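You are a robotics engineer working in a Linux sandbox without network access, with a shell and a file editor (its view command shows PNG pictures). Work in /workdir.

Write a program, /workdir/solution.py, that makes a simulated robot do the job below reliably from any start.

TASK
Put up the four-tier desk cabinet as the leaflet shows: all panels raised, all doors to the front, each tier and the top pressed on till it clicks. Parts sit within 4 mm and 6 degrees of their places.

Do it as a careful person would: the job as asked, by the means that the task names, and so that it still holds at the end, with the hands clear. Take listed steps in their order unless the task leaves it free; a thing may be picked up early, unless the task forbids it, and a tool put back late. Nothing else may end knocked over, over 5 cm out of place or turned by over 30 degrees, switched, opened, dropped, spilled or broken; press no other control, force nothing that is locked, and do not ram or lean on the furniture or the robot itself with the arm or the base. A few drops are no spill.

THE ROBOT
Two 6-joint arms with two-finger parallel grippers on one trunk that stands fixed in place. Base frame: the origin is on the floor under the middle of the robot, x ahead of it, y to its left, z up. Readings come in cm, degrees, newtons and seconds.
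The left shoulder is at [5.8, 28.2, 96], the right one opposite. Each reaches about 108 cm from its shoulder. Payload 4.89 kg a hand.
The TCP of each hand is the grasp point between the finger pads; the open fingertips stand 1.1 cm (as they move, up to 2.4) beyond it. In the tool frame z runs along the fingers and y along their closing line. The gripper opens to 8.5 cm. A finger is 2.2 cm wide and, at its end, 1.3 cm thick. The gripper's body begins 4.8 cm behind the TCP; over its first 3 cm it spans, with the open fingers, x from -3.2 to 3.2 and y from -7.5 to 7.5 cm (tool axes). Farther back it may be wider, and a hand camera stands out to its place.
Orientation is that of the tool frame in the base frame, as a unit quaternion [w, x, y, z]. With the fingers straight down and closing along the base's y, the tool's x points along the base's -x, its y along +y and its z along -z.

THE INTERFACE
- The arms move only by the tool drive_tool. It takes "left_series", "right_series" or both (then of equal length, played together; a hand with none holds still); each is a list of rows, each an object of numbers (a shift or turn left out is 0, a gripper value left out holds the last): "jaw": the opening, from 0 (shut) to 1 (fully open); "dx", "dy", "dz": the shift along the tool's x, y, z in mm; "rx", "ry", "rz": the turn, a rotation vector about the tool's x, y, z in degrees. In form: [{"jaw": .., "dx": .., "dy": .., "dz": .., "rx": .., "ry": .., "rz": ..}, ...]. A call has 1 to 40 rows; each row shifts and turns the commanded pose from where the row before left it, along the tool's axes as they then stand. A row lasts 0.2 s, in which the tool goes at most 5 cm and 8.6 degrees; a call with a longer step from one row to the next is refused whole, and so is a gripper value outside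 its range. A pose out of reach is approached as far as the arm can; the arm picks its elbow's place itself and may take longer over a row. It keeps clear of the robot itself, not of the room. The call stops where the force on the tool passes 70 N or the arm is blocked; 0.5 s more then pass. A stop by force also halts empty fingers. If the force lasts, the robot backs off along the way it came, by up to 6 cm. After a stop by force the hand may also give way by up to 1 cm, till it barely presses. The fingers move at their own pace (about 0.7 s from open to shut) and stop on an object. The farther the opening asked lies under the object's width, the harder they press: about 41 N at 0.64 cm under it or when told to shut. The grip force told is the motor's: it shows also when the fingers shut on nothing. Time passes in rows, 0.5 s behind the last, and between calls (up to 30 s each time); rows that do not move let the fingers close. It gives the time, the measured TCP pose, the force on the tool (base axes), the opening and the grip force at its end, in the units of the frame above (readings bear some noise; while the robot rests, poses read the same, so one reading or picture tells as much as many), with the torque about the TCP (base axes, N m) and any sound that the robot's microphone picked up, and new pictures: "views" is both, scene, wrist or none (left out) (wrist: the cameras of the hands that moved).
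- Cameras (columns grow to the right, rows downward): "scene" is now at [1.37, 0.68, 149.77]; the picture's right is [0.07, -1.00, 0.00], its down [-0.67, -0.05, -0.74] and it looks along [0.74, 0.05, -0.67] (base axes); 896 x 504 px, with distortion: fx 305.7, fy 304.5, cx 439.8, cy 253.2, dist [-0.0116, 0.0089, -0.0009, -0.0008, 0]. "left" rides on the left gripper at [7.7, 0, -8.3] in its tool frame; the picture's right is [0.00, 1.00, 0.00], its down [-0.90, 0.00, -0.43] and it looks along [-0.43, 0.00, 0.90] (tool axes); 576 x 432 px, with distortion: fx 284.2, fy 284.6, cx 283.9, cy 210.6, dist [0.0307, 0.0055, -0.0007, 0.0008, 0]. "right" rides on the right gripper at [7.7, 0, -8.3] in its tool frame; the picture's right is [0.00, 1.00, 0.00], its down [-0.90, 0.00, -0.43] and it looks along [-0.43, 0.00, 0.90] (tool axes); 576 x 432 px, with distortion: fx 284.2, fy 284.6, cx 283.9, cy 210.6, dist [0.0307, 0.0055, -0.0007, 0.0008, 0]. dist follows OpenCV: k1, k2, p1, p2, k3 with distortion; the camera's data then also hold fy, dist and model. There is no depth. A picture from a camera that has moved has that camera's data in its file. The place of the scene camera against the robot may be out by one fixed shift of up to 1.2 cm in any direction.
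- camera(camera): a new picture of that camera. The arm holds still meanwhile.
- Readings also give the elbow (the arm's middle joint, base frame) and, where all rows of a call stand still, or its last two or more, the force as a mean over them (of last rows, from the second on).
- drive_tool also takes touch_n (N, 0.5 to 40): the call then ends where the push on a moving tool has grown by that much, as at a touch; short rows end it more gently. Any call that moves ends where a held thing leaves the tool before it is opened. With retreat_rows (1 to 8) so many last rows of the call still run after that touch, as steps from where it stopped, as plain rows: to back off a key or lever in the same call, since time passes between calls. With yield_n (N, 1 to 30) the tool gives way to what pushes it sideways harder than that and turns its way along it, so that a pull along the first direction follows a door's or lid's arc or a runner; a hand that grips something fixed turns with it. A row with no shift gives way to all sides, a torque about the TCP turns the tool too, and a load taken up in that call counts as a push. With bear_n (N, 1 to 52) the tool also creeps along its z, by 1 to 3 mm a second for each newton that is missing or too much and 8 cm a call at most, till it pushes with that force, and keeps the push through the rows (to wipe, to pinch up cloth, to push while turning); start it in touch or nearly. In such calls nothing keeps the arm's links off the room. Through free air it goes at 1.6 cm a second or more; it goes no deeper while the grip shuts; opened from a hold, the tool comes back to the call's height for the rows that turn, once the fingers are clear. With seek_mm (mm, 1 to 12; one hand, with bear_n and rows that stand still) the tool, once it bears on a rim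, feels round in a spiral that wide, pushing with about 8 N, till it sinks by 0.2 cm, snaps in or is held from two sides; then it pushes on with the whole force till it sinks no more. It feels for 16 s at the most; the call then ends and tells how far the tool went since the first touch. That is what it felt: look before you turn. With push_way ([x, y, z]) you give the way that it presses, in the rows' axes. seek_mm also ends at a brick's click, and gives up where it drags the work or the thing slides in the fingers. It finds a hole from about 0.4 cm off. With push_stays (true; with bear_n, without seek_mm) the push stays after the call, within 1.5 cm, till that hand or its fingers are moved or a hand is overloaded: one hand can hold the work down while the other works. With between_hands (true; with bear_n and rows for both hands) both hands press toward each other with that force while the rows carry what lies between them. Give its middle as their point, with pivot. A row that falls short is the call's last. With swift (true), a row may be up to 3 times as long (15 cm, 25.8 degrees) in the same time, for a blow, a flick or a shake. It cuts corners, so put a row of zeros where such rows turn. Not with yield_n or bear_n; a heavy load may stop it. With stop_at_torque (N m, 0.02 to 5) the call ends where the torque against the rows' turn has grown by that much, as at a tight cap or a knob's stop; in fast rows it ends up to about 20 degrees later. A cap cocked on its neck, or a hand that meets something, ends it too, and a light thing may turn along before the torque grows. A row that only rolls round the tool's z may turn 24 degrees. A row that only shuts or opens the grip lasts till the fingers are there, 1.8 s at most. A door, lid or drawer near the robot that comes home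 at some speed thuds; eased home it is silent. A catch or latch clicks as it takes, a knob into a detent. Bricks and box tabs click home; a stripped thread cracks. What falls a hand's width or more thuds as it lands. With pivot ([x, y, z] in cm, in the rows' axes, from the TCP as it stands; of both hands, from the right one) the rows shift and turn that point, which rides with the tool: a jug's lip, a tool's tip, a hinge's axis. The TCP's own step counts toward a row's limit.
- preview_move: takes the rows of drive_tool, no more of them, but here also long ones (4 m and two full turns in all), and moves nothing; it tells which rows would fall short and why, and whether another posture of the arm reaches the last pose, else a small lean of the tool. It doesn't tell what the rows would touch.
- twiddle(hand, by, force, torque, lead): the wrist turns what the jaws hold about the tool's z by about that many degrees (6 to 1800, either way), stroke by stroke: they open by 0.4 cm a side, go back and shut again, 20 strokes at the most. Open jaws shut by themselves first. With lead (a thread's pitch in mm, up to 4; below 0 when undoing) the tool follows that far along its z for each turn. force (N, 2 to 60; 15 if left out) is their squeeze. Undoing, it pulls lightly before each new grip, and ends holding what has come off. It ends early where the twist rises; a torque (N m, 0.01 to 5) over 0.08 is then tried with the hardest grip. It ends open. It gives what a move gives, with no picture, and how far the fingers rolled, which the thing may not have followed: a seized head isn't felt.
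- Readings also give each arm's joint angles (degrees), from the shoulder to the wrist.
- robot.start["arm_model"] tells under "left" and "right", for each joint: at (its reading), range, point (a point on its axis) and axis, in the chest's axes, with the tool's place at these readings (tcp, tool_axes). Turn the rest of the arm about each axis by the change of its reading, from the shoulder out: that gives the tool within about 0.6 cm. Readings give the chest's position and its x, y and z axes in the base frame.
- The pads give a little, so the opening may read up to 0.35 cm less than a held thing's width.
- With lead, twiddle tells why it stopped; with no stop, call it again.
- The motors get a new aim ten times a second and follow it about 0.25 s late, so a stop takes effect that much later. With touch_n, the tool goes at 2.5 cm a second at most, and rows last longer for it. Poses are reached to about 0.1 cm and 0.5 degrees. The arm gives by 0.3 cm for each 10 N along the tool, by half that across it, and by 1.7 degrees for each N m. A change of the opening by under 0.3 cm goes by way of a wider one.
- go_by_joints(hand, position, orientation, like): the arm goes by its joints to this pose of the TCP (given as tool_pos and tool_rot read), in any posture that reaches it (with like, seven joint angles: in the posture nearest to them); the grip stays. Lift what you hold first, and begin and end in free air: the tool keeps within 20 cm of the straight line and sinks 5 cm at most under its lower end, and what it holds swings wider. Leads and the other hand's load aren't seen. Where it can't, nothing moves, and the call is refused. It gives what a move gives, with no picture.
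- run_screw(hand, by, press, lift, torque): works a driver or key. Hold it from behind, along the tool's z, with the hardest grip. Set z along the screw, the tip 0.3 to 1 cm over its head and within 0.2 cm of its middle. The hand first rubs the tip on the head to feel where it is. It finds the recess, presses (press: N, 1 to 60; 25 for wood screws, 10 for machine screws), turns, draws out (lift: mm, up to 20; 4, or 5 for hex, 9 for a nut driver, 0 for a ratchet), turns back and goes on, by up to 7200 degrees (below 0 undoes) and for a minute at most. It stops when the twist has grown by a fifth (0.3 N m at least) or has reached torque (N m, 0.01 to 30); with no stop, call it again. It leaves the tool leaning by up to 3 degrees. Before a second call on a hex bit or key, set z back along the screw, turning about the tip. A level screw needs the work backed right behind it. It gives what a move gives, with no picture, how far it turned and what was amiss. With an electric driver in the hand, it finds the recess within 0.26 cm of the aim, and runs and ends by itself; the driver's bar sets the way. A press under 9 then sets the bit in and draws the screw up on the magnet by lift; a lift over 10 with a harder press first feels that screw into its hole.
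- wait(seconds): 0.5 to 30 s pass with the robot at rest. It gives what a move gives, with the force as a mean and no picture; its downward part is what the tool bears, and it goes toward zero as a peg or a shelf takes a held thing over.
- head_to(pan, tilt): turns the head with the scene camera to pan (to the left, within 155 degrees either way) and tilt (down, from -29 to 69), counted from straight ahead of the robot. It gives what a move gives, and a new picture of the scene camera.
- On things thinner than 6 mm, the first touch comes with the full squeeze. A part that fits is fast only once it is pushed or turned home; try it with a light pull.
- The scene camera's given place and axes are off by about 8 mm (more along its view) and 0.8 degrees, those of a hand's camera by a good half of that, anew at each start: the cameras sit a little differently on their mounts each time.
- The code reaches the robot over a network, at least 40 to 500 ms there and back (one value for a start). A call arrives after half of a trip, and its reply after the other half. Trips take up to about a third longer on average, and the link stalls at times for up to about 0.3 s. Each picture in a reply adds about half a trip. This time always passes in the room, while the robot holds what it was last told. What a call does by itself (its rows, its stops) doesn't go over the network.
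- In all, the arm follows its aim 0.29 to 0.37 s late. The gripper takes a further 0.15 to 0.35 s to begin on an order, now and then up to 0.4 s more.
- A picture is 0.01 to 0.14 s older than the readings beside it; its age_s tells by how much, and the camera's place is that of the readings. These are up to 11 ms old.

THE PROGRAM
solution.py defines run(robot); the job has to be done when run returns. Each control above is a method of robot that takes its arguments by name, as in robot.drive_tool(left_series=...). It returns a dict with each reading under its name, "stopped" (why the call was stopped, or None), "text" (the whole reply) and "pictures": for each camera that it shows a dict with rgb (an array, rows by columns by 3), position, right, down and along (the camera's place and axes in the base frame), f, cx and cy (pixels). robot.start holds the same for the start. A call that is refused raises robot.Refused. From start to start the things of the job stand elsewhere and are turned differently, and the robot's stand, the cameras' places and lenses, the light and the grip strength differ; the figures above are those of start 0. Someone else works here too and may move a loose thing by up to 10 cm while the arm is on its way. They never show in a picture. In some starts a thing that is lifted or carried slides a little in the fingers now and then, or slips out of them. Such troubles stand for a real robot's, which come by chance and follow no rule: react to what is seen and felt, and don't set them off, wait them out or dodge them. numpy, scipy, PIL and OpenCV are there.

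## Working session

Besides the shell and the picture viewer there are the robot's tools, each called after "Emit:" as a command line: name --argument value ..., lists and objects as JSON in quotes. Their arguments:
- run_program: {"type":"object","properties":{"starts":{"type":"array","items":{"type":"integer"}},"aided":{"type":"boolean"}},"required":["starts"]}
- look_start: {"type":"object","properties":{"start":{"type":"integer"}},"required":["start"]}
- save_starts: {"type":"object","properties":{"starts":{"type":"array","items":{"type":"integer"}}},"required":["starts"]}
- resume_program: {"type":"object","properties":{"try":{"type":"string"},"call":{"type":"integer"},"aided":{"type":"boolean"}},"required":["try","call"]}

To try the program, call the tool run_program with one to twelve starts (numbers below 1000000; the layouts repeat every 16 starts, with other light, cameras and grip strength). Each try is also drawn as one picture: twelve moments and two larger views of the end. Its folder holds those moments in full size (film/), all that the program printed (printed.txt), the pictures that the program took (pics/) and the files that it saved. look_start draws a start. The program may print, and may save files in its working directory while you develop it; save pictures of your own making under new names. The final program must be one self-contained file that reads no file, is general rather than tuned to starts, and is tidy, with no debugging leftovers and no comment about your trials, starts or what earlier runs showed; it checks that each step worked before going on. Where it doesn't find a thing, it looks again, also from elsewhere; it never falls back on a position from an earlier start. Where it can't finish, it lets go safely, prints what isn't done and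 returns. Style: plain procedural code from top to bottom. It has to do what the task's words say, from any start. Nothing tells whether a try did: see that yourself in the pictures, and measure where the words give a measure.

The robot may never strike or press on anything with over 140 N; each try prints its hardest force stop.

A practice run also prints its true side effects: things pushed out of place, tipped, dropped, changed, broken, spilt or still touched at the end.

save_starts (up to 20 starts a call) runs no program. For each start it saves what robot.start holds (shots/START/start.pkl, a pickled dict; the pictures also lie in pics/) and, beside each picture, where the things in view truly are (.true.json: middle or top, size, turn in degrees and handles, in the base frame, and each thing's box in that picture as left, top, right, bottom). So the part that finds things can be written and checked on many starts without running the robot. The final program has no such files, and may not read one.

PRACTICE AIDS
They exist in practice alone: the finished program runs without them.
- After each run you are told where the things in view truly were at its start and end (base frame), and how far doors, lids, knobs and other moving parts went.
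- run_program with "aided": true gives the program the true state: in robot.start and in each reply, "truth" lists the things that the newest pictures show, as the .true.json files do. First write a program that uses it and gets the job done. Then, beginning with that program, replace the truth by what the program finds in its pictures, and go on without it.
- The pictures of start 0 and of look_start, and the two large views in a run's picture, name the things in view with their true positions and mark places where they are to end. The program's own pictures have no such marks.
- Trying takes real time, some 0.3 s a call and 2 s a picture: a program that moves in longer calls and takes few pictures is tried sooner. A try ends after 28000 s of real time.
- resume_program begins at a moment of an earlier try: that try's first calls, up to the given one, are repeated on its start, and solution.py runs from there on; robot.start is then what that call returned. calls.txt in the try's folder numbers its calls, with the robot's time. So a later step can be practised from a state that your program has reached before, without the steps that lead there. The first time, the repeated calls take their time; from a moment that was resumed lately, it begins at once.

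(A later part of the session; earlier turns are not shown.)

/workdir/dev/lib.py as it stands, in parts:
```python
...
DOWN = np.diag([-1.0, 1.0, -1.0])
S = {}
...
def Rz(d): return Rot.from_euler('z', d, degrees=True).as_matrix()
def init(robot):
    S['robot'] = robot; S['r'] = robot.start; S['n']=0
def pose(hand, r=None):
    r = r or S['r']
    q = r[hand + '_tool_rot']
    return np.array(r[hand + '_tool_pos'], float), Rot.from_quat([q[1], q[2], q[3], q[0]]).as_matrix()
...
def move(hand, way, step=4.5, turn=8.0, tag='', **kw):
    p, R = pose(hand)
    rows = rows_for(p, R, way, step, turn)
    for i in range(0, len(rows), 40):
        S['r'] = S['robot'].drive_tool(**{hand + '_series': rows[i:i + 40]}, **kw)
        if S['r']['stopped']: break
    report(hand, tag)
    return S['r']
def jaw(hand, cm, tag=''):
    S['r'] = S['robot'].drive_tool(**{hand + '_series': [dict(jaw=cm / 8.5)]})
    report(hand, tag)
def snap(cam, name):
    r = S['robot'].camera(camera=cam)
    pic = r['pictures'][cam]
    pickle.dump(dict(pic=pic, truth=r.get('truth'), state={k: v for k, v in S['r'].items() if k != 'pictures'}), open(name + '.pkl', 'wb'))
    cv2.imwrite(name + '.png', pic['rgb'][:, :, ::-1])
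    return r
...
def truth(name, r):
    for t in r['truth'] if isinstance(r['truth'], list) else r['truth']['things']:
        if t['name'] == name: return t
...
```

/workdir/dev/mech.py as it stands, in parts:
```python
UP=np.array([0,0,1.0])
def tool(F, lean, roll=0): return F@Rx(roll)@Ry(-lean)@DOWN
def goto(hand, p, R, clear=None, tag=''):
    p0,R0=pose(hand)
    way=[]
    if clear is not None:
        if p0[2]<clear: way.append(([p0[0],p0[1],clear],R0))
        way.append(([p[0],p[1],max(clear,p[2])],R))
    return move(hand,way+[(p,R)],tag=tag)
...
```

View /workdir/pics/m1.png

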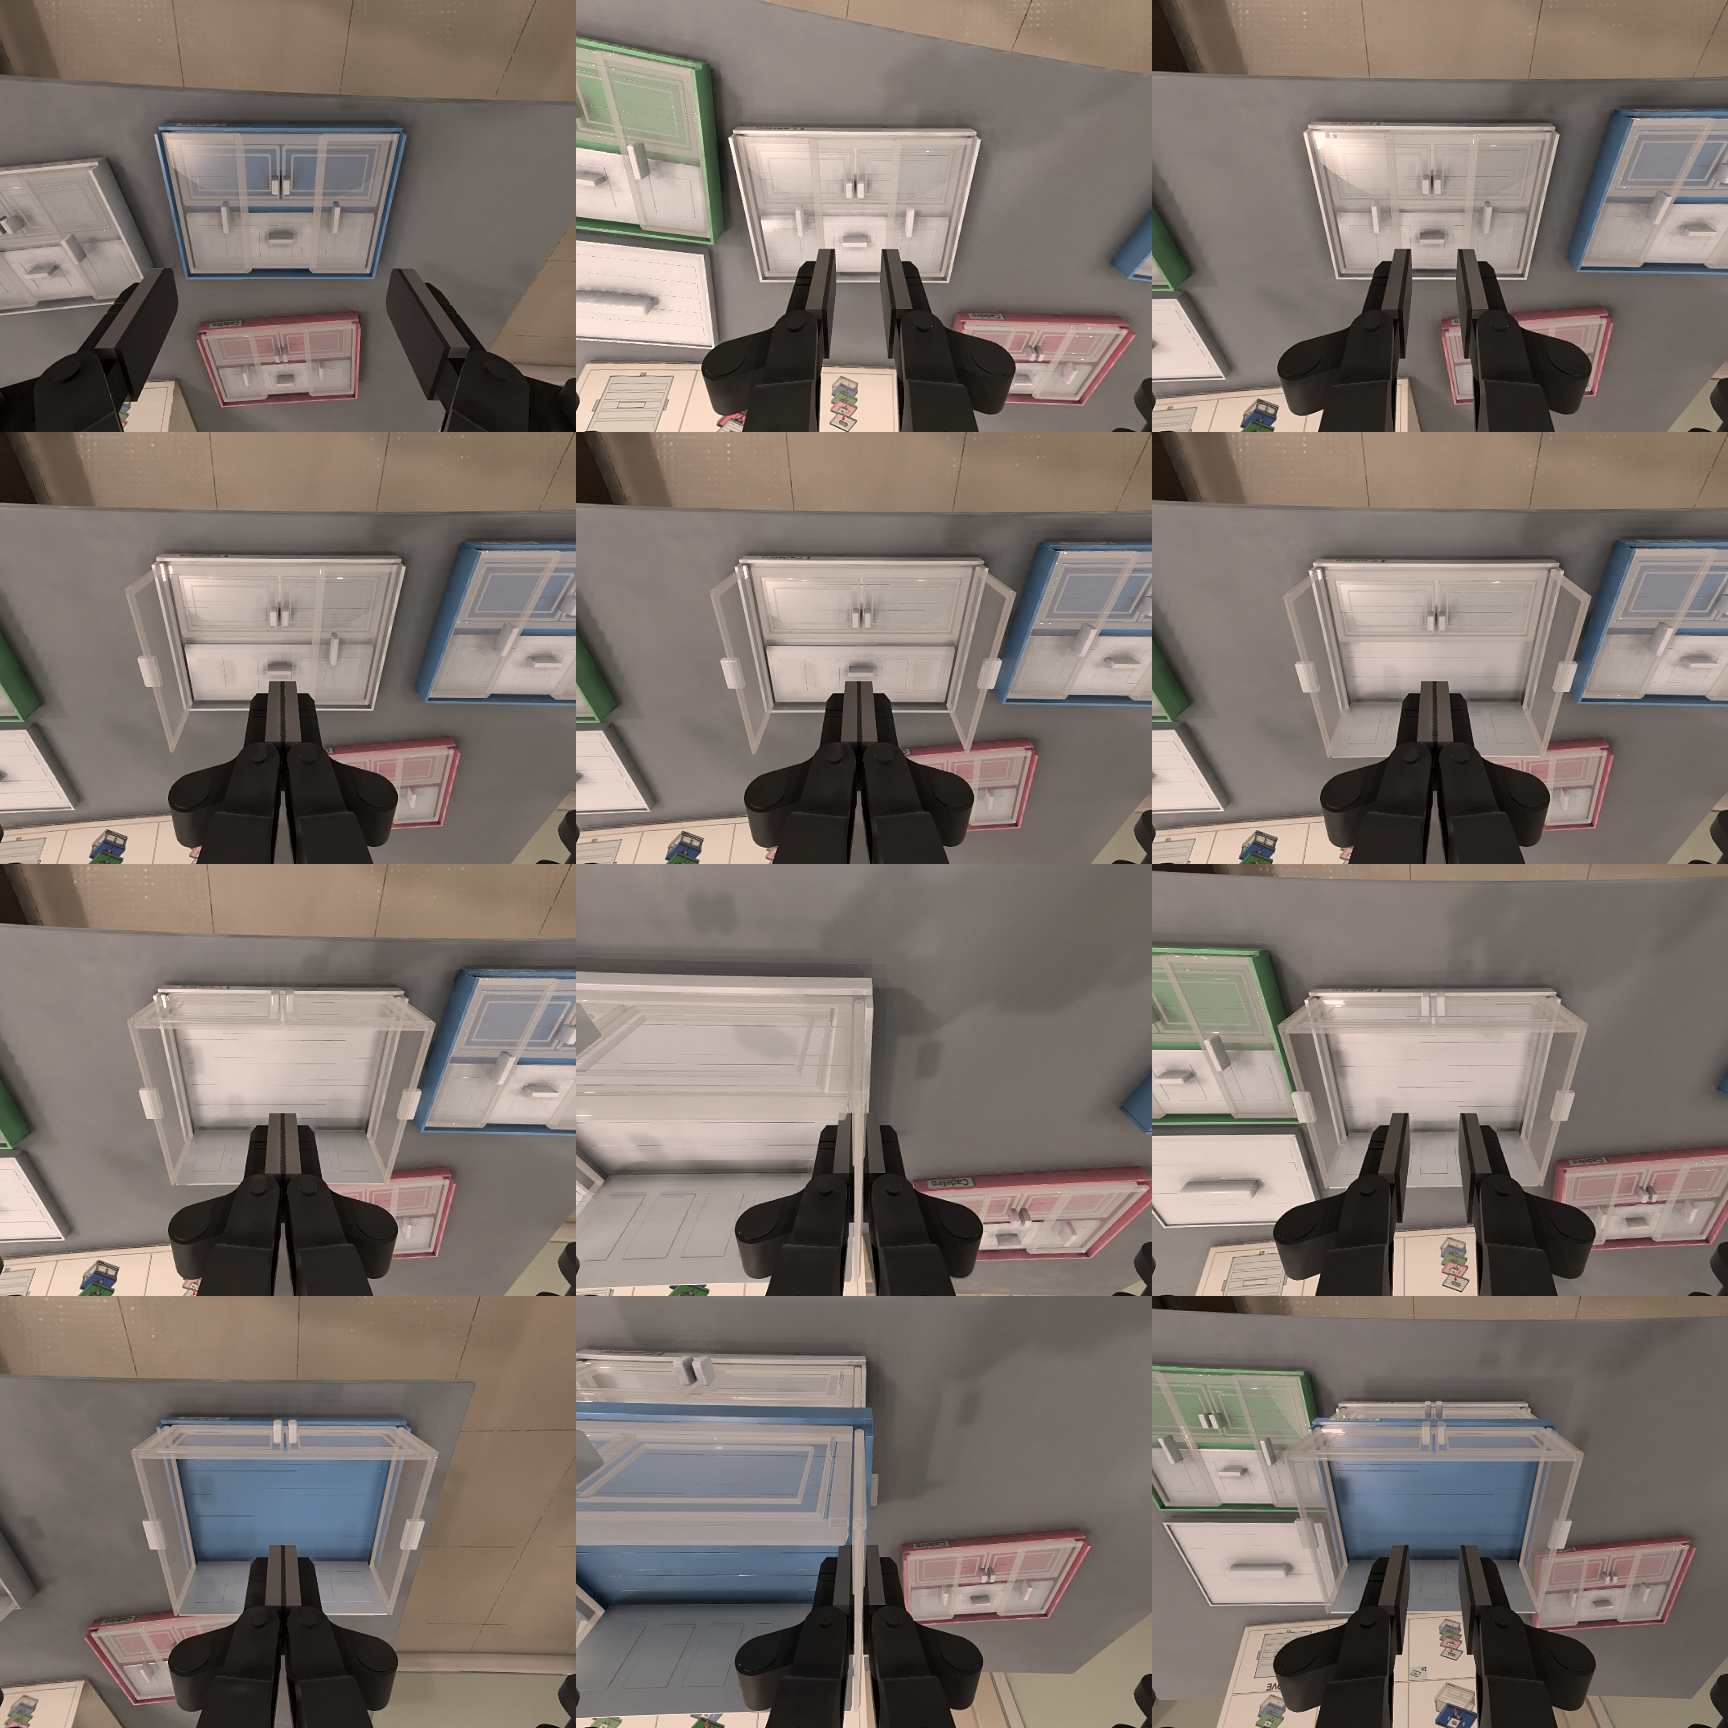

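```bash
cd /workdir && tail -32 runs/010_start0/calls.txt | cut -c1-200; tail -25 runs/010_start0/printed.txt | cut -c1-250
```

```text
170 308.2 s camera
171 311.3 s drive_tool
172 313.1 s drive_tool
173 315.8 s drive_tool
174 317.0 s drive_tool
175 318.2 s drive_tool
176 318.3 s camera
177 320.0 s drive_tool
178 321.4 s drive_tool
179 322.4 s drive_tool
180 324.8 s drive_tool
181 326.1 s drive_tool
182 332.1 s drive_tool
183 332.3 s camera
184 336.3 s drive_tool
185 336.4 s camera
186 336.6 s camera
187 338.0 s drive_tool
188 339.2 s drive_tool
189 340.8 s drive_tool
190 340.9 s camera
191 342.6 s drive_tool
192 344.2 s drive_tool
193 348.5 s drive_tool
194 350.9 s drive_tool
195 353.3 s drive_tool
196 355.7 s drive_tool
197 358.1 s drive_tool
198 360.5 s drive_tool
199 361.9 s drive_tool
200 363.4 s drive_tool
201 363.6 s camera
RES back 58 -0.0
   T blue ([71.7, 40.0, 75.2], -90.0, 0, [74.0, 76.4]) bp=61 df=-0 ld=-0 lsp=90 rd=-0 rsp=90
   T blue ([71.7, 40.0, 75.2], -90.0, 0, [74.0, 76.4]) bp=90 df=-0 ld=-0 lsp=90 rd=-0 rsp=90
RES front 64 64.0
RES front 61 60.8
RES front 58 57.8
   T blue ([71.5, 40.0, 75.2], -90.0, 0, [74.0, 76.4]) bp=90 df=67.7 ld=-0 lsp=90 rd=-0 rsp=90
   T blue ([71.5, 40.0, 75.2], -90.0, 0, [74.0, 76.4]) bp=90 df=90 ld=0 lsp=90 rd=0 rsp=90
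wall l [68.1  49.48 81.54] z [ 0.26  0.   -0.97] F [-0.7, 0.2, 0.7] op 2.22 0.1
held l [68.1  49.48 81.54] z [ 0.26 -0.   -0.97] F [-1.2, -0.3, 3.3] op 0.41 37.3
carried l [72.61 10.72 91.69] z [ 0.26  0.   -0.97] F [0.3, 0.2, -1.0] op 0.41 37.2
   T blue ([76.1, 1.3, 85.3], -90.0, 0, [84.0, 86.6]) bp=90 df=90 ld=0 lsp=90 rd=0 rsp=90
set l [72.73 10.71 89.16] z [ 0.26 -0.   -0.97] F [1.1, -0.4, 0.8] op 0.41 36.8 heard: snap stopped in row 17 (left hand): the force on the tool changed by as much as was asked; the commanded pose now l
   T blue ([76.2, 1.3, 82.8], -90.0, 0, [81.6, 84.0]) bp=90 df=90 ld=0 lsp=90 rd=0 rsp=90
   T white ([76.2, 1.3, 75.2], -90.0, 0, [74.0, 76.4]) bp=90 df=90 ld=0 lsp=90 rd=0
open l [72.73 10.58 89.16] z [ 0.26 -0.   -0.97] F [-0.4, 0.3, 0.1] op 2.22 0.0
away l [72.72 10.77 95.63] z [ 0.25  0.01 -0.97] F [0.8, 1.0, -0.6] op 2.22 0.1
   T blue ([76.2, 1.3, 82.8], -90.0, 0, [81.6, 84.0]) bp=90 df=90 ld=0 lsp=89.9 rd=0 rsp=90
floor l [75.85  1.35 85.04] z [ 0.17  0.   -0.99] F [0.8, 0.0, 1.2] op 0.0 33.4 stopped in row 19 (left hand): the force on the tool changed by as much as was asked; the commanded pose now l
press10 l [75.85  1.35 85.03] z [ 0.17  0.   -0.98] F [-2.2, 1.2, 10.5] op 0.0 30.7
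press20 l [75.85  1.34 85.03] z [ 0.17  0.   -0.98] F [-3.5, 2.1, 20.2] op 0.0 30.9
press30 l [75.85  1.34 85.02] z [ 0.18  0.   -0.98] F [-5.6, 3.9, 29.5] op 0.0 30.4
press40 l [75.86  1.33 85.02] z [ 0.18  0.   -0.98] F [-7.9, 4.8, 39.2] op 0.0 31.2
press50 l [75.87  1.33 85.01] z [ 0.18  0.   -0.98] F [-10.0, 5.9, 50.1] op 0.0 30.0
   T blue ([76.3, 1.2, 82.8], -90.0, 0, [81.6, 84.0]) bp=89.9 df=90 ld=0 lsp=90 rd=0 rsp=90
```

```bash
cd /workdir && cat > dev/e10.py <<'EOF'
def run(robot):
    init(robot); h='left'
    p,R=pose(h); p0=p.copy()
    D=np.array(DIR,float)
    for off in [1.0,0.8,0.65,0.5,0.4,0.3,0.2,0.1,0]:
        q=p0+D*off+[0.1,0,0]
        move(h,[([*q[:2],90.3],R)])
        r=move(h,[([*q[:2],88.0],R)],step=0.2,touch_n=8)
        t='snap' in r['text']
        r=robot.camera(camera='right'); a=truth('blue desk tier',r); b=truth('white desk tier',r)
        print('RES',off,t,a['centre'],a['yaw'],a['tilt'],a['foot_top_z'],b['centre'],b['yaw'])
        if t: break
        p,R1=pose(h); move(h,[(p+1.2*UP,R1)])
EOF
(cat dev/lib.py dev/mech.py; echo "DIR=[1,0,0]"; cat dev/e10.py) > solution.py
```

```text
(no output)
```

Emit:
resume_program --try "010_start0" --call 182 --aided true

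```text
start 0: the program ran to its end; ended at 372 s after 35 calls; force stops 0; side effects: desk blue left is still touched; picture: runs/011_start0/film.png
truly, at the start (base frame, cm): white desk tier middle [76.1, 1.2, 75.2], turned -81.0 degrees; blue desk tier middle [71.0, 25.8, 75.2], turned -88.0 degrees; green desk tier middle [73.4, -21.7, 75.2], turned -90.0 degrees; pink desk tier middle [95.2, 27.1, 75.2], turned -82.0 degrees; desk cabinet top middle [91.4, -23.5, 75.3], turned -90.0 degrees; green desk tier door frame middle [69.2, -21.7, 75.2], turned to -0.0 degrees (shut 0.0, open 90.0); green desk tier left door middle [69.7, -17.7, 75.3], turned to -0.0 degrees (shut 0.0, open 95.0); green desk tier right door middle [69.6, -25.8, 75.3], turned to -0.0 degrees (shut 0.0, open 95.0); blue desk tier left door middle [67.2, 29.7, 75.3], turned to -0.0 degrees (shut 0.0, open 95.0); blue desk tier door frame middle [66.9, 25.7, 75.2], turned to -0.0 degrees (shut 0.0, open 90.0); green desk tier left side panel middle [73.4, -15.5, 75.8], turned to -0.0 degrees (shut 0.0, open 90.0); blue desk tier right door middle [67.5, 21.6, 75.3], turned to -0.0 degrees (shut 0.0, open 95.0); blue desk tier left side panel middle [70.8, 32.0, 75.8], turned to -0.0 degrees (shut 0.0, open 90.0); green desk tier right side panel middle [73.3, -28.0, 75.8], turned to -0.0 degrees (shut 0.0, open 90.0); blue desk tier right side panel middle [71.3, 19.6, 75.8], turned to -0.0 degrees (shut 0.0, open 90.0); blue desk tier back panel middle [74.9, 25.9, 75.2], turned to -0.0 degrees (shut 0.0, open 90.0)
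truly, at the end (base frame, cm): white desk tier middle [76.2, 1.3, 75.2], turned -90.0 degrees; blue desk tier middle [76.2, 1.3, 82.8], turned -90.0 degrees; green desk tier middle [73.4, -21.7, 75.2], turned -90.0 degrees; pink desk tier middle [95.2, 27.1, 75.2], turned -82.0 degrees; desk cabinet top middle [91.4, -23.5, 75.3], turned -90.0 degrees; blue desk tier left side panel middle [76.2, 10.7, 86.5], turned to 90.0 degrees (shut 0.0, open 90.0); blue desk tier left door middle [68.9, 5.3, 86.3], turned to 0.0 degrees (shut 0.0, open 95.0); blue desk tier door frame middle [69.0, 1.3, 85.9], turned to 90.0 degrees (shut 0.0, open 90.0); white desk tier left side panel middle [76.2, 10.7, 78.9], turned to 90.0 degrees (shut 0.0, open 90.0); white desk tier left door middle [68.9, 5.3, 78.7], turned to 0.0 degrees (shut 0.0, open 95.0); blue desk tier right door middle [68.9, -2.8, 86.3], turned to 0.0 degrees (shut 0.0, open 95.0); blue desk tier back panel middle [83.5, 1.3, 86.2], turned to 90.0 degrees (shut 0.0, open 90.0); white desk tier door frame middle [69.0, 1.3, 78.3], turned to 90.0 degrees (shut 0.0, open 90.0); white desk tier right door middle [68.9, -2.8, 78.7], turned to 0.0 degrees (shut 0.0, open 95.0); white desk tier back panel middle [83.5, 1.3, 78.6], turned to 90.0 degrees (shut 0.0, open 90.0); blue desk tier right side panel middle [76.2, -8.2, 86.5], turned to 90.0 degrees (shut 0.0, open 90.0)
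truly, parts that move: green desk tier door frame turns from 0 (shut) to 90 (open) degrees: -0 at the start, -0 to -0 on the way, -0 at the end; green desk tier left door turns from 0 (shut) to 95 (open) degrees: -0 at the start, -0 to -0 on the way, -0 at the end; green desk tier right door turns from 0 (shut) to 95 (open) degrees: -0 at the start, -0 to -0 on the way, -0 at the end; blue desk tier left door turns from 0 (shut) to 95 (open) degrees: -0 at the start, -0 to -0 on the way, 0 at the end; blue desk tier door frame turns from 0 (shut) to 90 (open) degrees: -0 at the start, -0 to 90 on the way, 90 at the end; green desk tier left side panel turns from 0 (shut) to 90 (open) degrees: -0 at the start, -0 to -0 on the way, -0 at the end; blue desk tier right door turns from 0 (shut) to 95 (open) degrees: -0 at the start, -0 to -0 on the way, 0 at the end; blue desk tier left side panel turns from 0 (shut) to 90 (open) degrees: -0 at the start, -0 to 90 on the way, 90 at the end
 l [73.72 10.65 89.65] z [ 0.26 -0.   -0.97] F [0.1, -0.5, 0.0] op 0.41 37.1 stopped in row 7 (left hand): the force on the tool changed by as much as was asked; the commanded pose now li
RES 1.0 False [77.1, 1.2, 83.3] -90.0 0 [82.1, 84.5] [76.3, 1.3, 75.2] -90.0
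 l [73.59 10.73 89.64] z [ 0.26 -0.   -0.97] F [0.8, -0.7, 1.0] op 0.41 37.0 stopped in row 8 (left hand): the force on the tool changed by as much as was asked; the commanded pose now li
RES 0.8 False [77.0, 1.3, 83.3] -90.0 0 [82.0, 84.5] [76.3, 1.3, 75.2] -90.0
 l [73.42 10.67 89.67] z [ 0.27 -0.   -0.96] F [-0.1, 1.0, 1.2] op 0.41 36.9 stopped in row 8 (left hand): the force on the tool changed by as much as was asked; the commanded pose now li
RES 0.65 False [76.9, 1.2, 83.3] -90.0 0 [82.1, 84.5] [76.3, 1.3, 75.2] -90.0
 l [73.18 10.73 89.18] z [ 0.26 -0.01 -0.97] F [0.1, -0.1, 1.4] op 0.41 37.3 stopped in row 11 (left hand): the force on the tool changed by as much as was asked; the commanded pose now l
RES 0.5 False [76.6, 1.3, 82.9] -90.0 1 [81.6, 84.2] [76.5, 1.3, 75.2] -90.0
 l [73.1  10.68 89.2 ] z [ 0.26 -0.   -0.97] F [0.3, -0.4, 2.0] op 0.41 36.9 stopped in row 10 (left hand): the force on the tool changed by as much as was asked; the commanded pose now l
RES 0.4 False [76.5, 1.3, 82.9] -90.0 0 [81.6, 84.2] [76.5, 1.3, 75.2] -90.0
 l [73.03 10.7  89.18] z [ 0.26 -0.01 -0.96] F [0.0, -0.1, 1.6] op 0.41 37.4 stopped in row 11 (left hand): the force on the tool changed by as much as was asked; the commanded pose now l
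RES 0.3 False [76.4, 1.2, 82.9] -90.0 1 [81.6, 84.2] [76.4, 1.2, 75.2] -90.0
 l [72.96 10.67 89.19] z [ 0.26 -0.01 -0.96] F [1.1, 0.7, 2.4] op 0.41 37.3 stopped in row 11 (left hand): the force on the tool changed by as much as was asked; the commanded pose now l
RES 0.2 False [76.4, 1.2, 82.9] -90.0 0 [81.6, 84.2] [76.4, 1.2, 75.2] -90.0
 l [72.8  10.59 89.2 ] z [ 0.26 -0.   -0.97] F [0.1, 0.9, 2.1] op 0.41 37.1 stopped in row 9 (left hand): the force on the tool changed by as much as was asked; the commanded pose now li
RES 0.1 False [76.2, 1.2, 82.9] -90.0 0 [81.6, 84.2] [76.2, 1.2, 75.2] -90.0
 l [72.76 10.69 89.17] z [ 0.27 -0.   -0.96] F [-0.1, -0.6, 1.0] op 0.41 37.6 heard: snap stopped in row 9 (left hand): the force on the tool changed by as much as was asked; the commanded pose now li
RES 0 True [76.2, 1.3, 82.8] -90.0 0 [81.6, 84.0] [76.2, 1.3, 75.2] -90.0
```

```bash
cd /workdir && cat > dev/e10.py <<'EOF'
def report(hand,tag=''):
    if 'heard' in S['r']['text'] or tag: print(tag,pose(hand)[0],S['r'][hand+'_wrist_force'],[l for l in S['r']['text'].split('\n') if 'heard' in l])
def run(robot):
    init(robot); h='left'
    p,R=pose(h); p0=p.copy()+[0.1,0,0]
    def state(tag):
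        r=robot.camera(camera='right'); a=truth('blue desk tier',r); b=truth('white desk tier',r)
        print('RES',tag,a['centre'],a['yaw'],a['tilt'],a['foot_top_z'],b['centre'],b['yaw'])
        return np.array(b['centre'])-[76.2,1.3,75.2]
    d=np.zeros(3)
    for off in [(-.7,0,0),(0,.7,0),(0,-.7,0),(-.55,0,0),(0,.55,0),(0,-.55,0),(0,0,4),(0,0,-3),(0,.4,0),(-.4,0,0),(0,-.4,0),(.35,.35,0)]:
        c=np.array([76.2,1.3,0])
        q=c+Rz(off[2])@(p0-c)+d+[off[0],off[1],0]; R2=Rz(off[2])@R
        move(h,[([*q[:2],90.3],R2)])
        r=move(h,[([*q[:2],88.0],R2)],step=0.15,touch_n=3)
        t='snap' in r['text']
        d=state(off)
        if t: return
        if off==(.35,.35,0): break
        p,R1=pose(h); move(h,[(p+1.2*UP,R1)])
    jaw(h,2.2,tag='open'); p,R=pose(h); move(h,[(p+6*UP,R)],tag='away')
    d=state('open')
    C=np.array([76.2,1.3,81.7])+d; R=tool(np.eye(3),10)
    jaw(h,0); goto(h,C+[0,0,4]-2.4*R[:,2],R,clear=C[2]+14)
    move(h,[(C-2.4*R[:,2],R)],step=0.1,touch_n=2,tag='floor')
    for f in [3,5,8,12,16,20,30,40]:
        S['r']=robot.drive_tool(left_series=[{}]*8,bear_n=f,push_way=list(R.T@-UP)); report(h,'press%d'%f)
        if 'snap' in S['r']['text']: break
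    state('end')
EOF
(cat dev/lib.py dev/mech.py; cat dev/e10.py) > solution.py
```

```text
(no output)
```

Emit:
resume_program --try "010_start0" --call 182 --aided true

```text
start 0: the program ran to its end; ended at 401 s after 56 calls; force stops 0; side effects: desk blue is still touched; picture: runs/012_start0/film.png
truly, at the start (base frame, cm): white desk tier middle [76.1, 1.2, 75.2], turned -81.0 degrees; blue desk tier middle [71.0, 25.8, 75.2], turned -88.0 degrees; green desk tier middle [73.4, -21.7, 75.2], turned -90.0 degrees; pink desk tier middle [95.2, 27.1, 75.2], turned -82.0 degrees; desk cabinet top middle [91.4, -23.5, 75.3], turned -90.0 degrees; green desk tier door frame middle [69.2, -21.7, 75.2], turned to -0.0 degrees (shut 0.0, open 90.0); green desk tier left door middle [69.7, -17.7, 75.3], turned to -0.0 degrees (shut 0.0, open 95.0); green desk tier right door middle [69.6, -25.8, 75.3], turned to -0.0 degrees (shut 0.0, open 95.0); blue desk tier left door middle [67.2, 29.7, 75.3], turned to -0.0 degrees (shut 0.0, open 95.0); blue desk tier door frame middle [66.9, 25.7, 75.2], turned to -0.0 degrees (shut 0.0, open 90.0); green desk tier left side panel middle [73.4, -15.5, 75.8], turned to -0.0 degrees (shut 0.0, open 90.0); blue desk tier right door middle [67.5, 21.6, 75.3], turned to -0.0 degrees (shut 0.0, open 95.0); blue desk tier left side panel middle [70.8, 32.0, 75.8], turned to -0.0 degrees (shut 0.0, open 90.0); green desk tier right side panel middle [73.3, -28.0, 75.8], turned to -0.0 degrees (shut 0.0, open 90.0); blue desk tier right side panel middle [71.3, 19.6, 75.8], turned to -0.0 degrees (shut 0.0, open 90.0); blue desk tier back panel middle [74.9, 25.9, 75.2], turned to -0.0 degrees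 (shut 0.0, open 90.0)
truly, at the end (base frame, cm): white desk tier middle [76.6, 1.6, 75.2], turned -90.0 degrees; blue desk tier middle [76.6, 1.6, 82.8], turned -91.0 degrees; green desk tier middle [73.4, -21.7, 75.2], turned -90.0 degrees; pink desk tier middle [95.2, 27.1, 75.2], turned -82.0 degrees; desk cabinet top middle [91.4, -23.5, 75.3], turned -90.0 degrees; blue desk tier door frame middle [69.4, 1.7, 85.9], turned to 90.0 degrees (shut 0.0, open 90.0); blue desk tier back panel middle [83.8, 1.5, 86.2], turned to 90.0 degrees (shut 0.0, open 90.0); blue desk tier left door middle [69.3, 5.7, 86.3], turned to 0.0 degrees (shut 0.0, open 95.0); blue desk tier right door middle [69.3, -2.4, 86.3], turned to 0.0 degrees (shut 0.0, open 95.0); blue desk tier left side panel middle [76.6, 11.1, 86.5], turned to 90.0 degrees (shut 0.0, open 90.0); white desk tier door frame middle [69.4, 1.6, 78.3], turned to 90.0 degrees (shut 0.0, open 90.0); blue desk tier right side panel middle [76.5, -7.9, 86.5], turned to 90.0 degrees (shut 0.0, open 90.0); white desk tier back panel middle [83.8, 1.6, 78.6], turned to 90.0 degrees (shut 0.0, open 90.0); white desk tier left door middle [69.3, 5.6, 78.7], turned to 0.0 degrees (shut 0.0, open 95.0); white desk tier right door middle [69.3, -2.4, 78.7], turned to 0.0 degrees (shut 0.0, open 95.0); white desk tier left side panel middle [76.6, 11.1, 78.9], turned to 90.0 degrees (shut 0.0, open 90.0)
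truly, parts that move: green desk tier door frame turns from 0 (shut) to 90 (open) degrees: -0 at the start, -0 to -0 on the way, -0 at the end; green desk tier left door turns from 0 (shut) to 95 (open) degrees: -0 at the start, -0 to -0 on the way, -0 at the end; green desk tier right door turns from 0 (shut) to 95 (open) degrees: -0 at the start, -0 to -0 on the way, -0 at the end; blue desk tier left door turns from 0 (shut) to 95 (open) degrees: -0 at the start, -0 to -0 on the way, 0 at the end; blue desk tier door frame turns from 0 (shut) to 90 (open) degrees: -0 at the start, -0 to 90 on the way, 90 at the end; green desk tier left side panel turns from 0 (shut) to 90 (open) degrees: -0 at the start, -0 to -0 on the way, -0 at the end; blue desk tier right door turns from 0 (shut) to 95 (open) degrees: -0 at the start, -0 to -0 on the way, 0 at the end; blue desk tier left side panel turns from 0 (shut) to 90 (open) degrees: -0 at the start, -0 to 90 on the way, 90 at the end
RES (-0.7, 0, 0) [75.5, 1.2, 83.2] -90.0 1 [81.9, 84.5] [76.3, 1.3, 75.2] -90.0
RES (0, 0.7, 0) [76.3, 2.0, 83.3] -90.0 0 [82.0, 84.6] [76.3, 1.3, 75.2] -90.0
RES (0, -0.7, 0) [76.3, 0.6, 83.3] -90.0 0 [82.0, 84.6] [76.3, 1.3, 75.2] -90.0
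RES (-0.55, 0, 0) [75.6, 1.2, 83.2] -90.0 0 [82.0, 84.5] [76.3, 1.3, 75.2] -90.0
RES (0, 0.55, 0) [76.3, 1.8, 83.0] -90.0 2 [81.5, 84.5] [76.3, 1.3, 75.2] -90.0
RES (0, -0.55, 0) [76.2, 0.7, 83.2] -90.0 0 [82.0, 84.5] [76.3, 1.3, 75.2] -90.0
RES (0, 0, 4) [76.3, 1.2, 83.3] -86.0 0 [82.1, 84.6] [76.3, 1.3, 75.2] -90.0
RES (0, 0, -3) [76.2, 1.2, 83.3] -93.0 0 [82.0, 84.6] [76.3, 1.3, 75.2] -90.0
RES (0, 0.4, 0) [76.3, 1.7, 82.9] -90.0 0 [81.7, 84.1] [76.4, 1.4, 75.2] -90.0
RES (-0.4, 0, 0) [76.0, 1.3, 83.2] -90.0 0 [82.0, 84.5] [76.4, 1.4, 75.2] -90.0
RES (0, -0.4, 0) [76.3, 1.0, 83.2] -90.0 0 [81.9, 84.5] [76.4, 1.4, 75.2] -90.0
RES (0.35, 0.35, 0) [76.6, 1.6, 82.9] -91.0 0 [81.7, 84.1] [76.6, 1.6, 75.2] -90.0
open [73.25 11.02 89.33] [-0.1, 0.1, 0.3] []
away [73.17 11.21 95.31] [0.1, -0.3, -1.3] []
RES open [76.6, 1.6, 82.9] -91.0 0 [81.7, 84.1] [76.6, 1.6, 75.2] -90.0
floor [76.25  1.77 85.16] [-0.4, -0.3, 0.5] []
press3 [76.24  1.71 85.15] [-0.7, 0.0, 3.7] []
press5 [76.23  1.74 85.05] [-0.4, 0.8, 5.6] ['heard: snap']
RES end [76.6, 1.6, 82.8] -91.0 0 [81.6, 84.0] [76.6, 1.6, 75.2] -90.0
```

```bash
cd /workdir
df -h /workdir | tail -1; python -c "
import cv2,numpy as np
def crop(f,b,s): 
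    im=cv2.imread('runs/010_start0/%s.png'%f)[b[1]:b[3],b[0]:b[2]]; return cv2.resize(im,None,fx=s,fy=s,interpolation=cv2.INTER_CUBIC)
ims=[crop('v001',(125,105,455,335),2.6),crop('v003',(125,105,455,335),2.6),crop('v014',(125,105,455,335),2.6),crop('v009',(125,105,455,335),2.6)]
cv2.imwrite('pics/m1.png',np.vstack([np.hstack(ims[:2]),np.hstack(ims[2:])]))
import pickle
s=pickle.load(open('shots/0/start.pkl','rb')); print(s['arm_model'])
"
```

```text
/dev/vda        252G  1.7G   80G   2% /
{'left': {'at': [0.93, 6.64, 0.0, 93.43, 100.09, 89.98, 0.94], 'range': [[-170.0, 170.0], [-95.0, 112.0], [0.0, 0.0], [2.0, 164.0], [-66.0, 273.0], [-170.0, 170.0], [-175.0, 175.0]], 'point': [[6.0, 42.0, 0.0], [5.78, 28.2, 0.0], [5.78, 28.2, 0.0], [10.9, 41.22, 42.21], [49.49, 40.59, 35.36], [49.29, 27.89, 35.36], [59.29, 27.73, 25.36]], 'axis': [[0.0, 0.0, -1.0], [0.0162, 0.9999, 0.0], [0.0, 0.0, 0.0], [0.0162, 0.9999, 0.0], [-0.0162, -0.9999, 0.0], [0.9999, -0.0162, 0.0003], [-0.0003, 0.0003, 1.0]], 'slides': [False, False, False, False, False, False, False], 'tcp': [59.29, 27.72, 11.16], 'tool_axes': [[-1.0, -0.0002, -0.0003], [-0.0002, 1.0, -0.0003], [0.0003, -0.0003, -1.0]]}, 'right': {'at': [9.88, 3.14, 0.0, 106.43, 109.57, 90.0, 9.88], 'range': [[-170.0, 170.0], [-95.0, 112.0], [0.0, 0.0], [2.0, 164.0], [-66.0, 273.0], [-170.0, 170.0], [-175.0, 175.0]], 'point': [[6.0, -42.0, 0.0], [3.63, -28.4, 0.0], [3.63, -28.4, 0.0], [8.18, -40.91, 42.44], [44.56, -34.57, 29.31], [42.38, -22.06, 29.31], [52.24, -20.34, 19.31]], 'axis': [[0.0, 0.0, 1.0], [-0.1716, 0.9852, 0.0], [0.0, 0.0, 0.0], [-0.1716, 0.9852, 0.0], [0.1716, -0.9852, 0.0], [-0.9852, -0.1716, 0.0], [0.0, 0.0, -1.0]], 'slides': [False, False, False, False, False, False, False], 'tcp': [52.24, -20.34, 5.1], 'tool_axes': [[-1.0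, 0.0, 0.0], [0.0, 1.0, 0.0], [0.0, 0.0, -1.0]]}}
```

View /workdir/pics/m1.png

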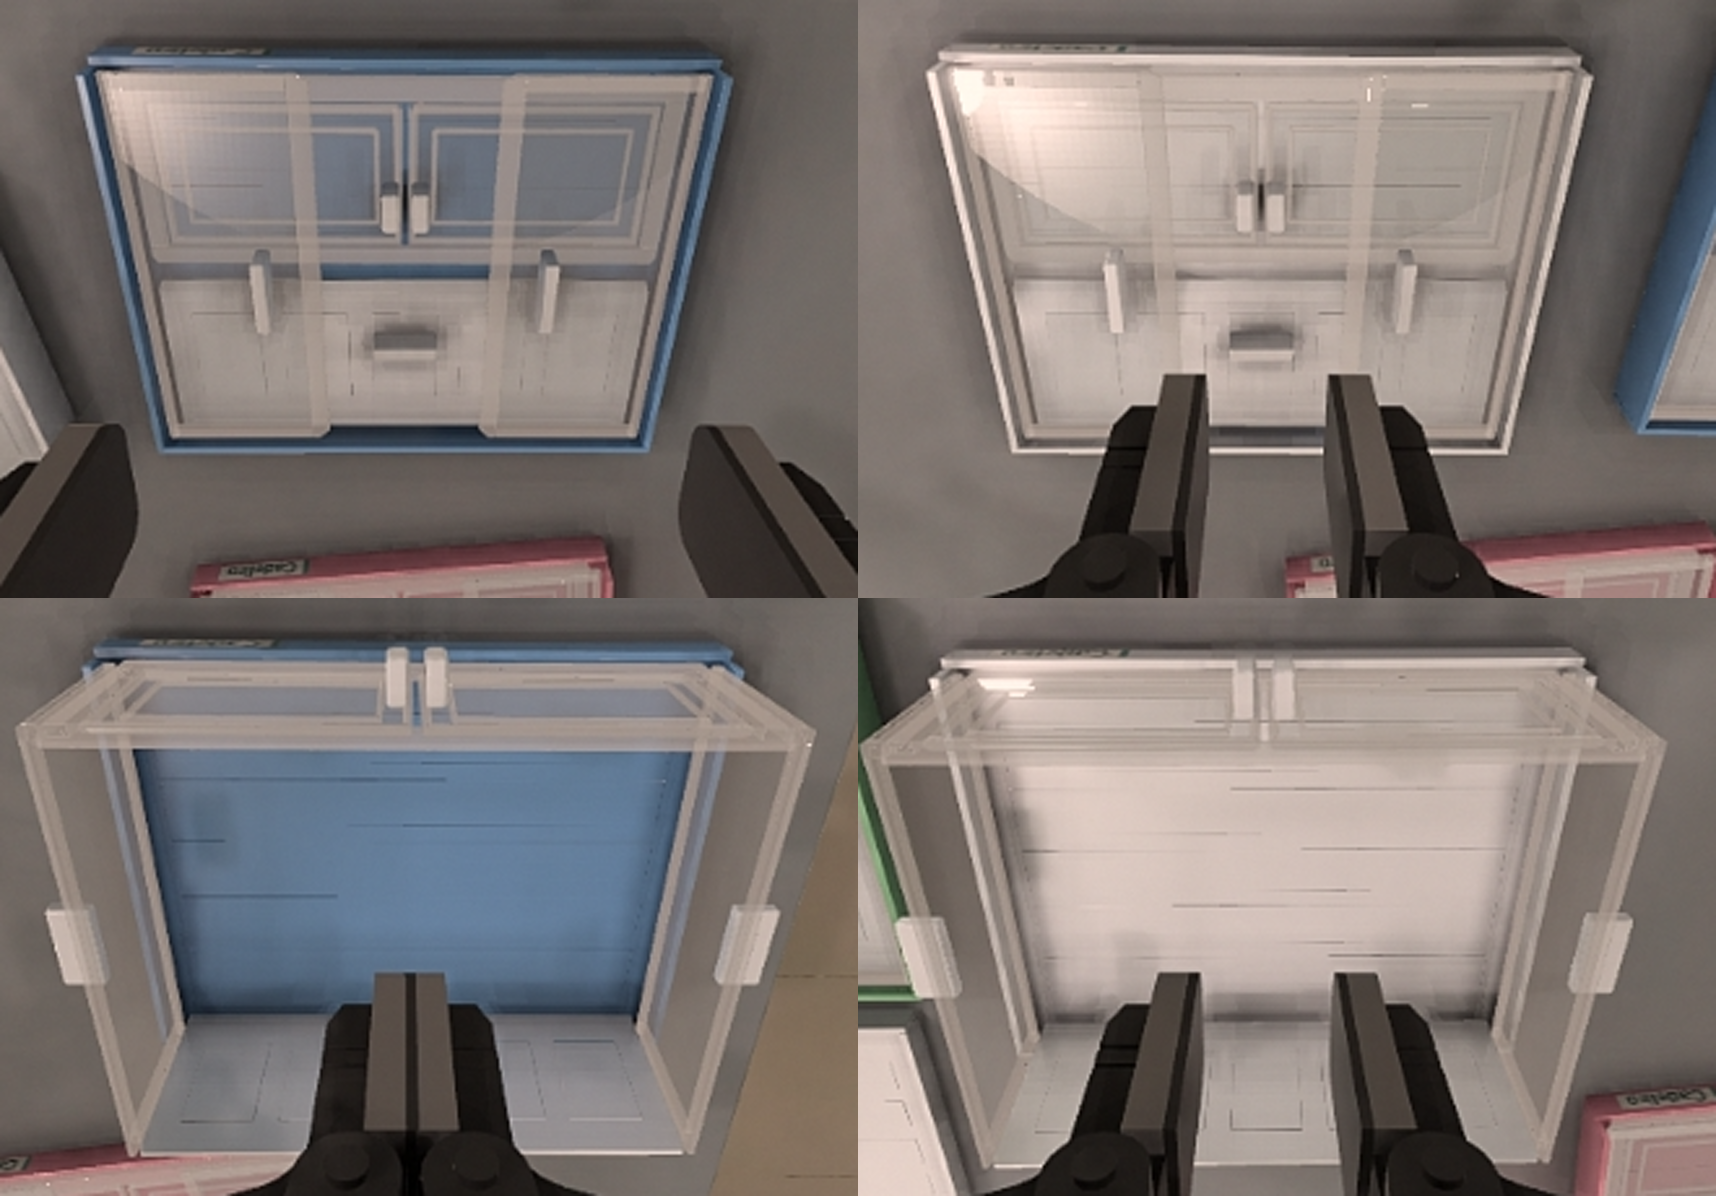

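```bash
cd /workdir && cat > dev/e11.py <<'EOF'
def view(hand,C,F,back,h,lean,name):
    R=tool(F,lean)
    P=C+F@[-back,0,h]-R@[7.7,0,-8.3]
    p,R0=pose(hand)
    move(hand,[(P,R,1.0),(P,R)])
    snap(hand,name)
def run(robot):
    init(robot); I=np.eye(3)
    for h,s in (('left',1),('right',-1)):
        view(h,np.array([60,20*s,74]),I,0,48,0,h+'_survey')
    T={}
    for f in ['left_survey','right_survey']:
        for t in pickle.load(open(f+'.pkl','rb'))['truth']:
            if 'size' in t: T[t['name']]=t
    print(list(T))
    def fr(n):
        t=T[n]; return np.array([*t['centre'][:2],74]),Rz(t['yaw']+90 if 'tier' in n else 0)
    for h,s,n,b in (('left',1,'blue desk tier','pink desk tier'),('right',-1,'green desk tier','desk cabinet top')):
        other='right' if s>0 else 'left'
        move(other,[([52,-42*s,112],DOWN)])
        C,F=fr(n)
        view(h,C,F,9.5,25,0,h+'_n0')
        view(h,C,Rz(-80*s),11,28,0,h+'_n1')
        view(h,C,Rz(-20*s),16,38,0,h+'_n2')
        view(h,C,Rz(80*s),11,28,0,h+'_n3')
        view(h,*fr('white desk tier'),9.5,25,0,h+'_w')
        view(h,*fr(b),16,23,12,h+'_b')
EOF
cat dev/lib.py dev/mech.py dev/e11.py > solution.py
```

```text
(no output)
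```

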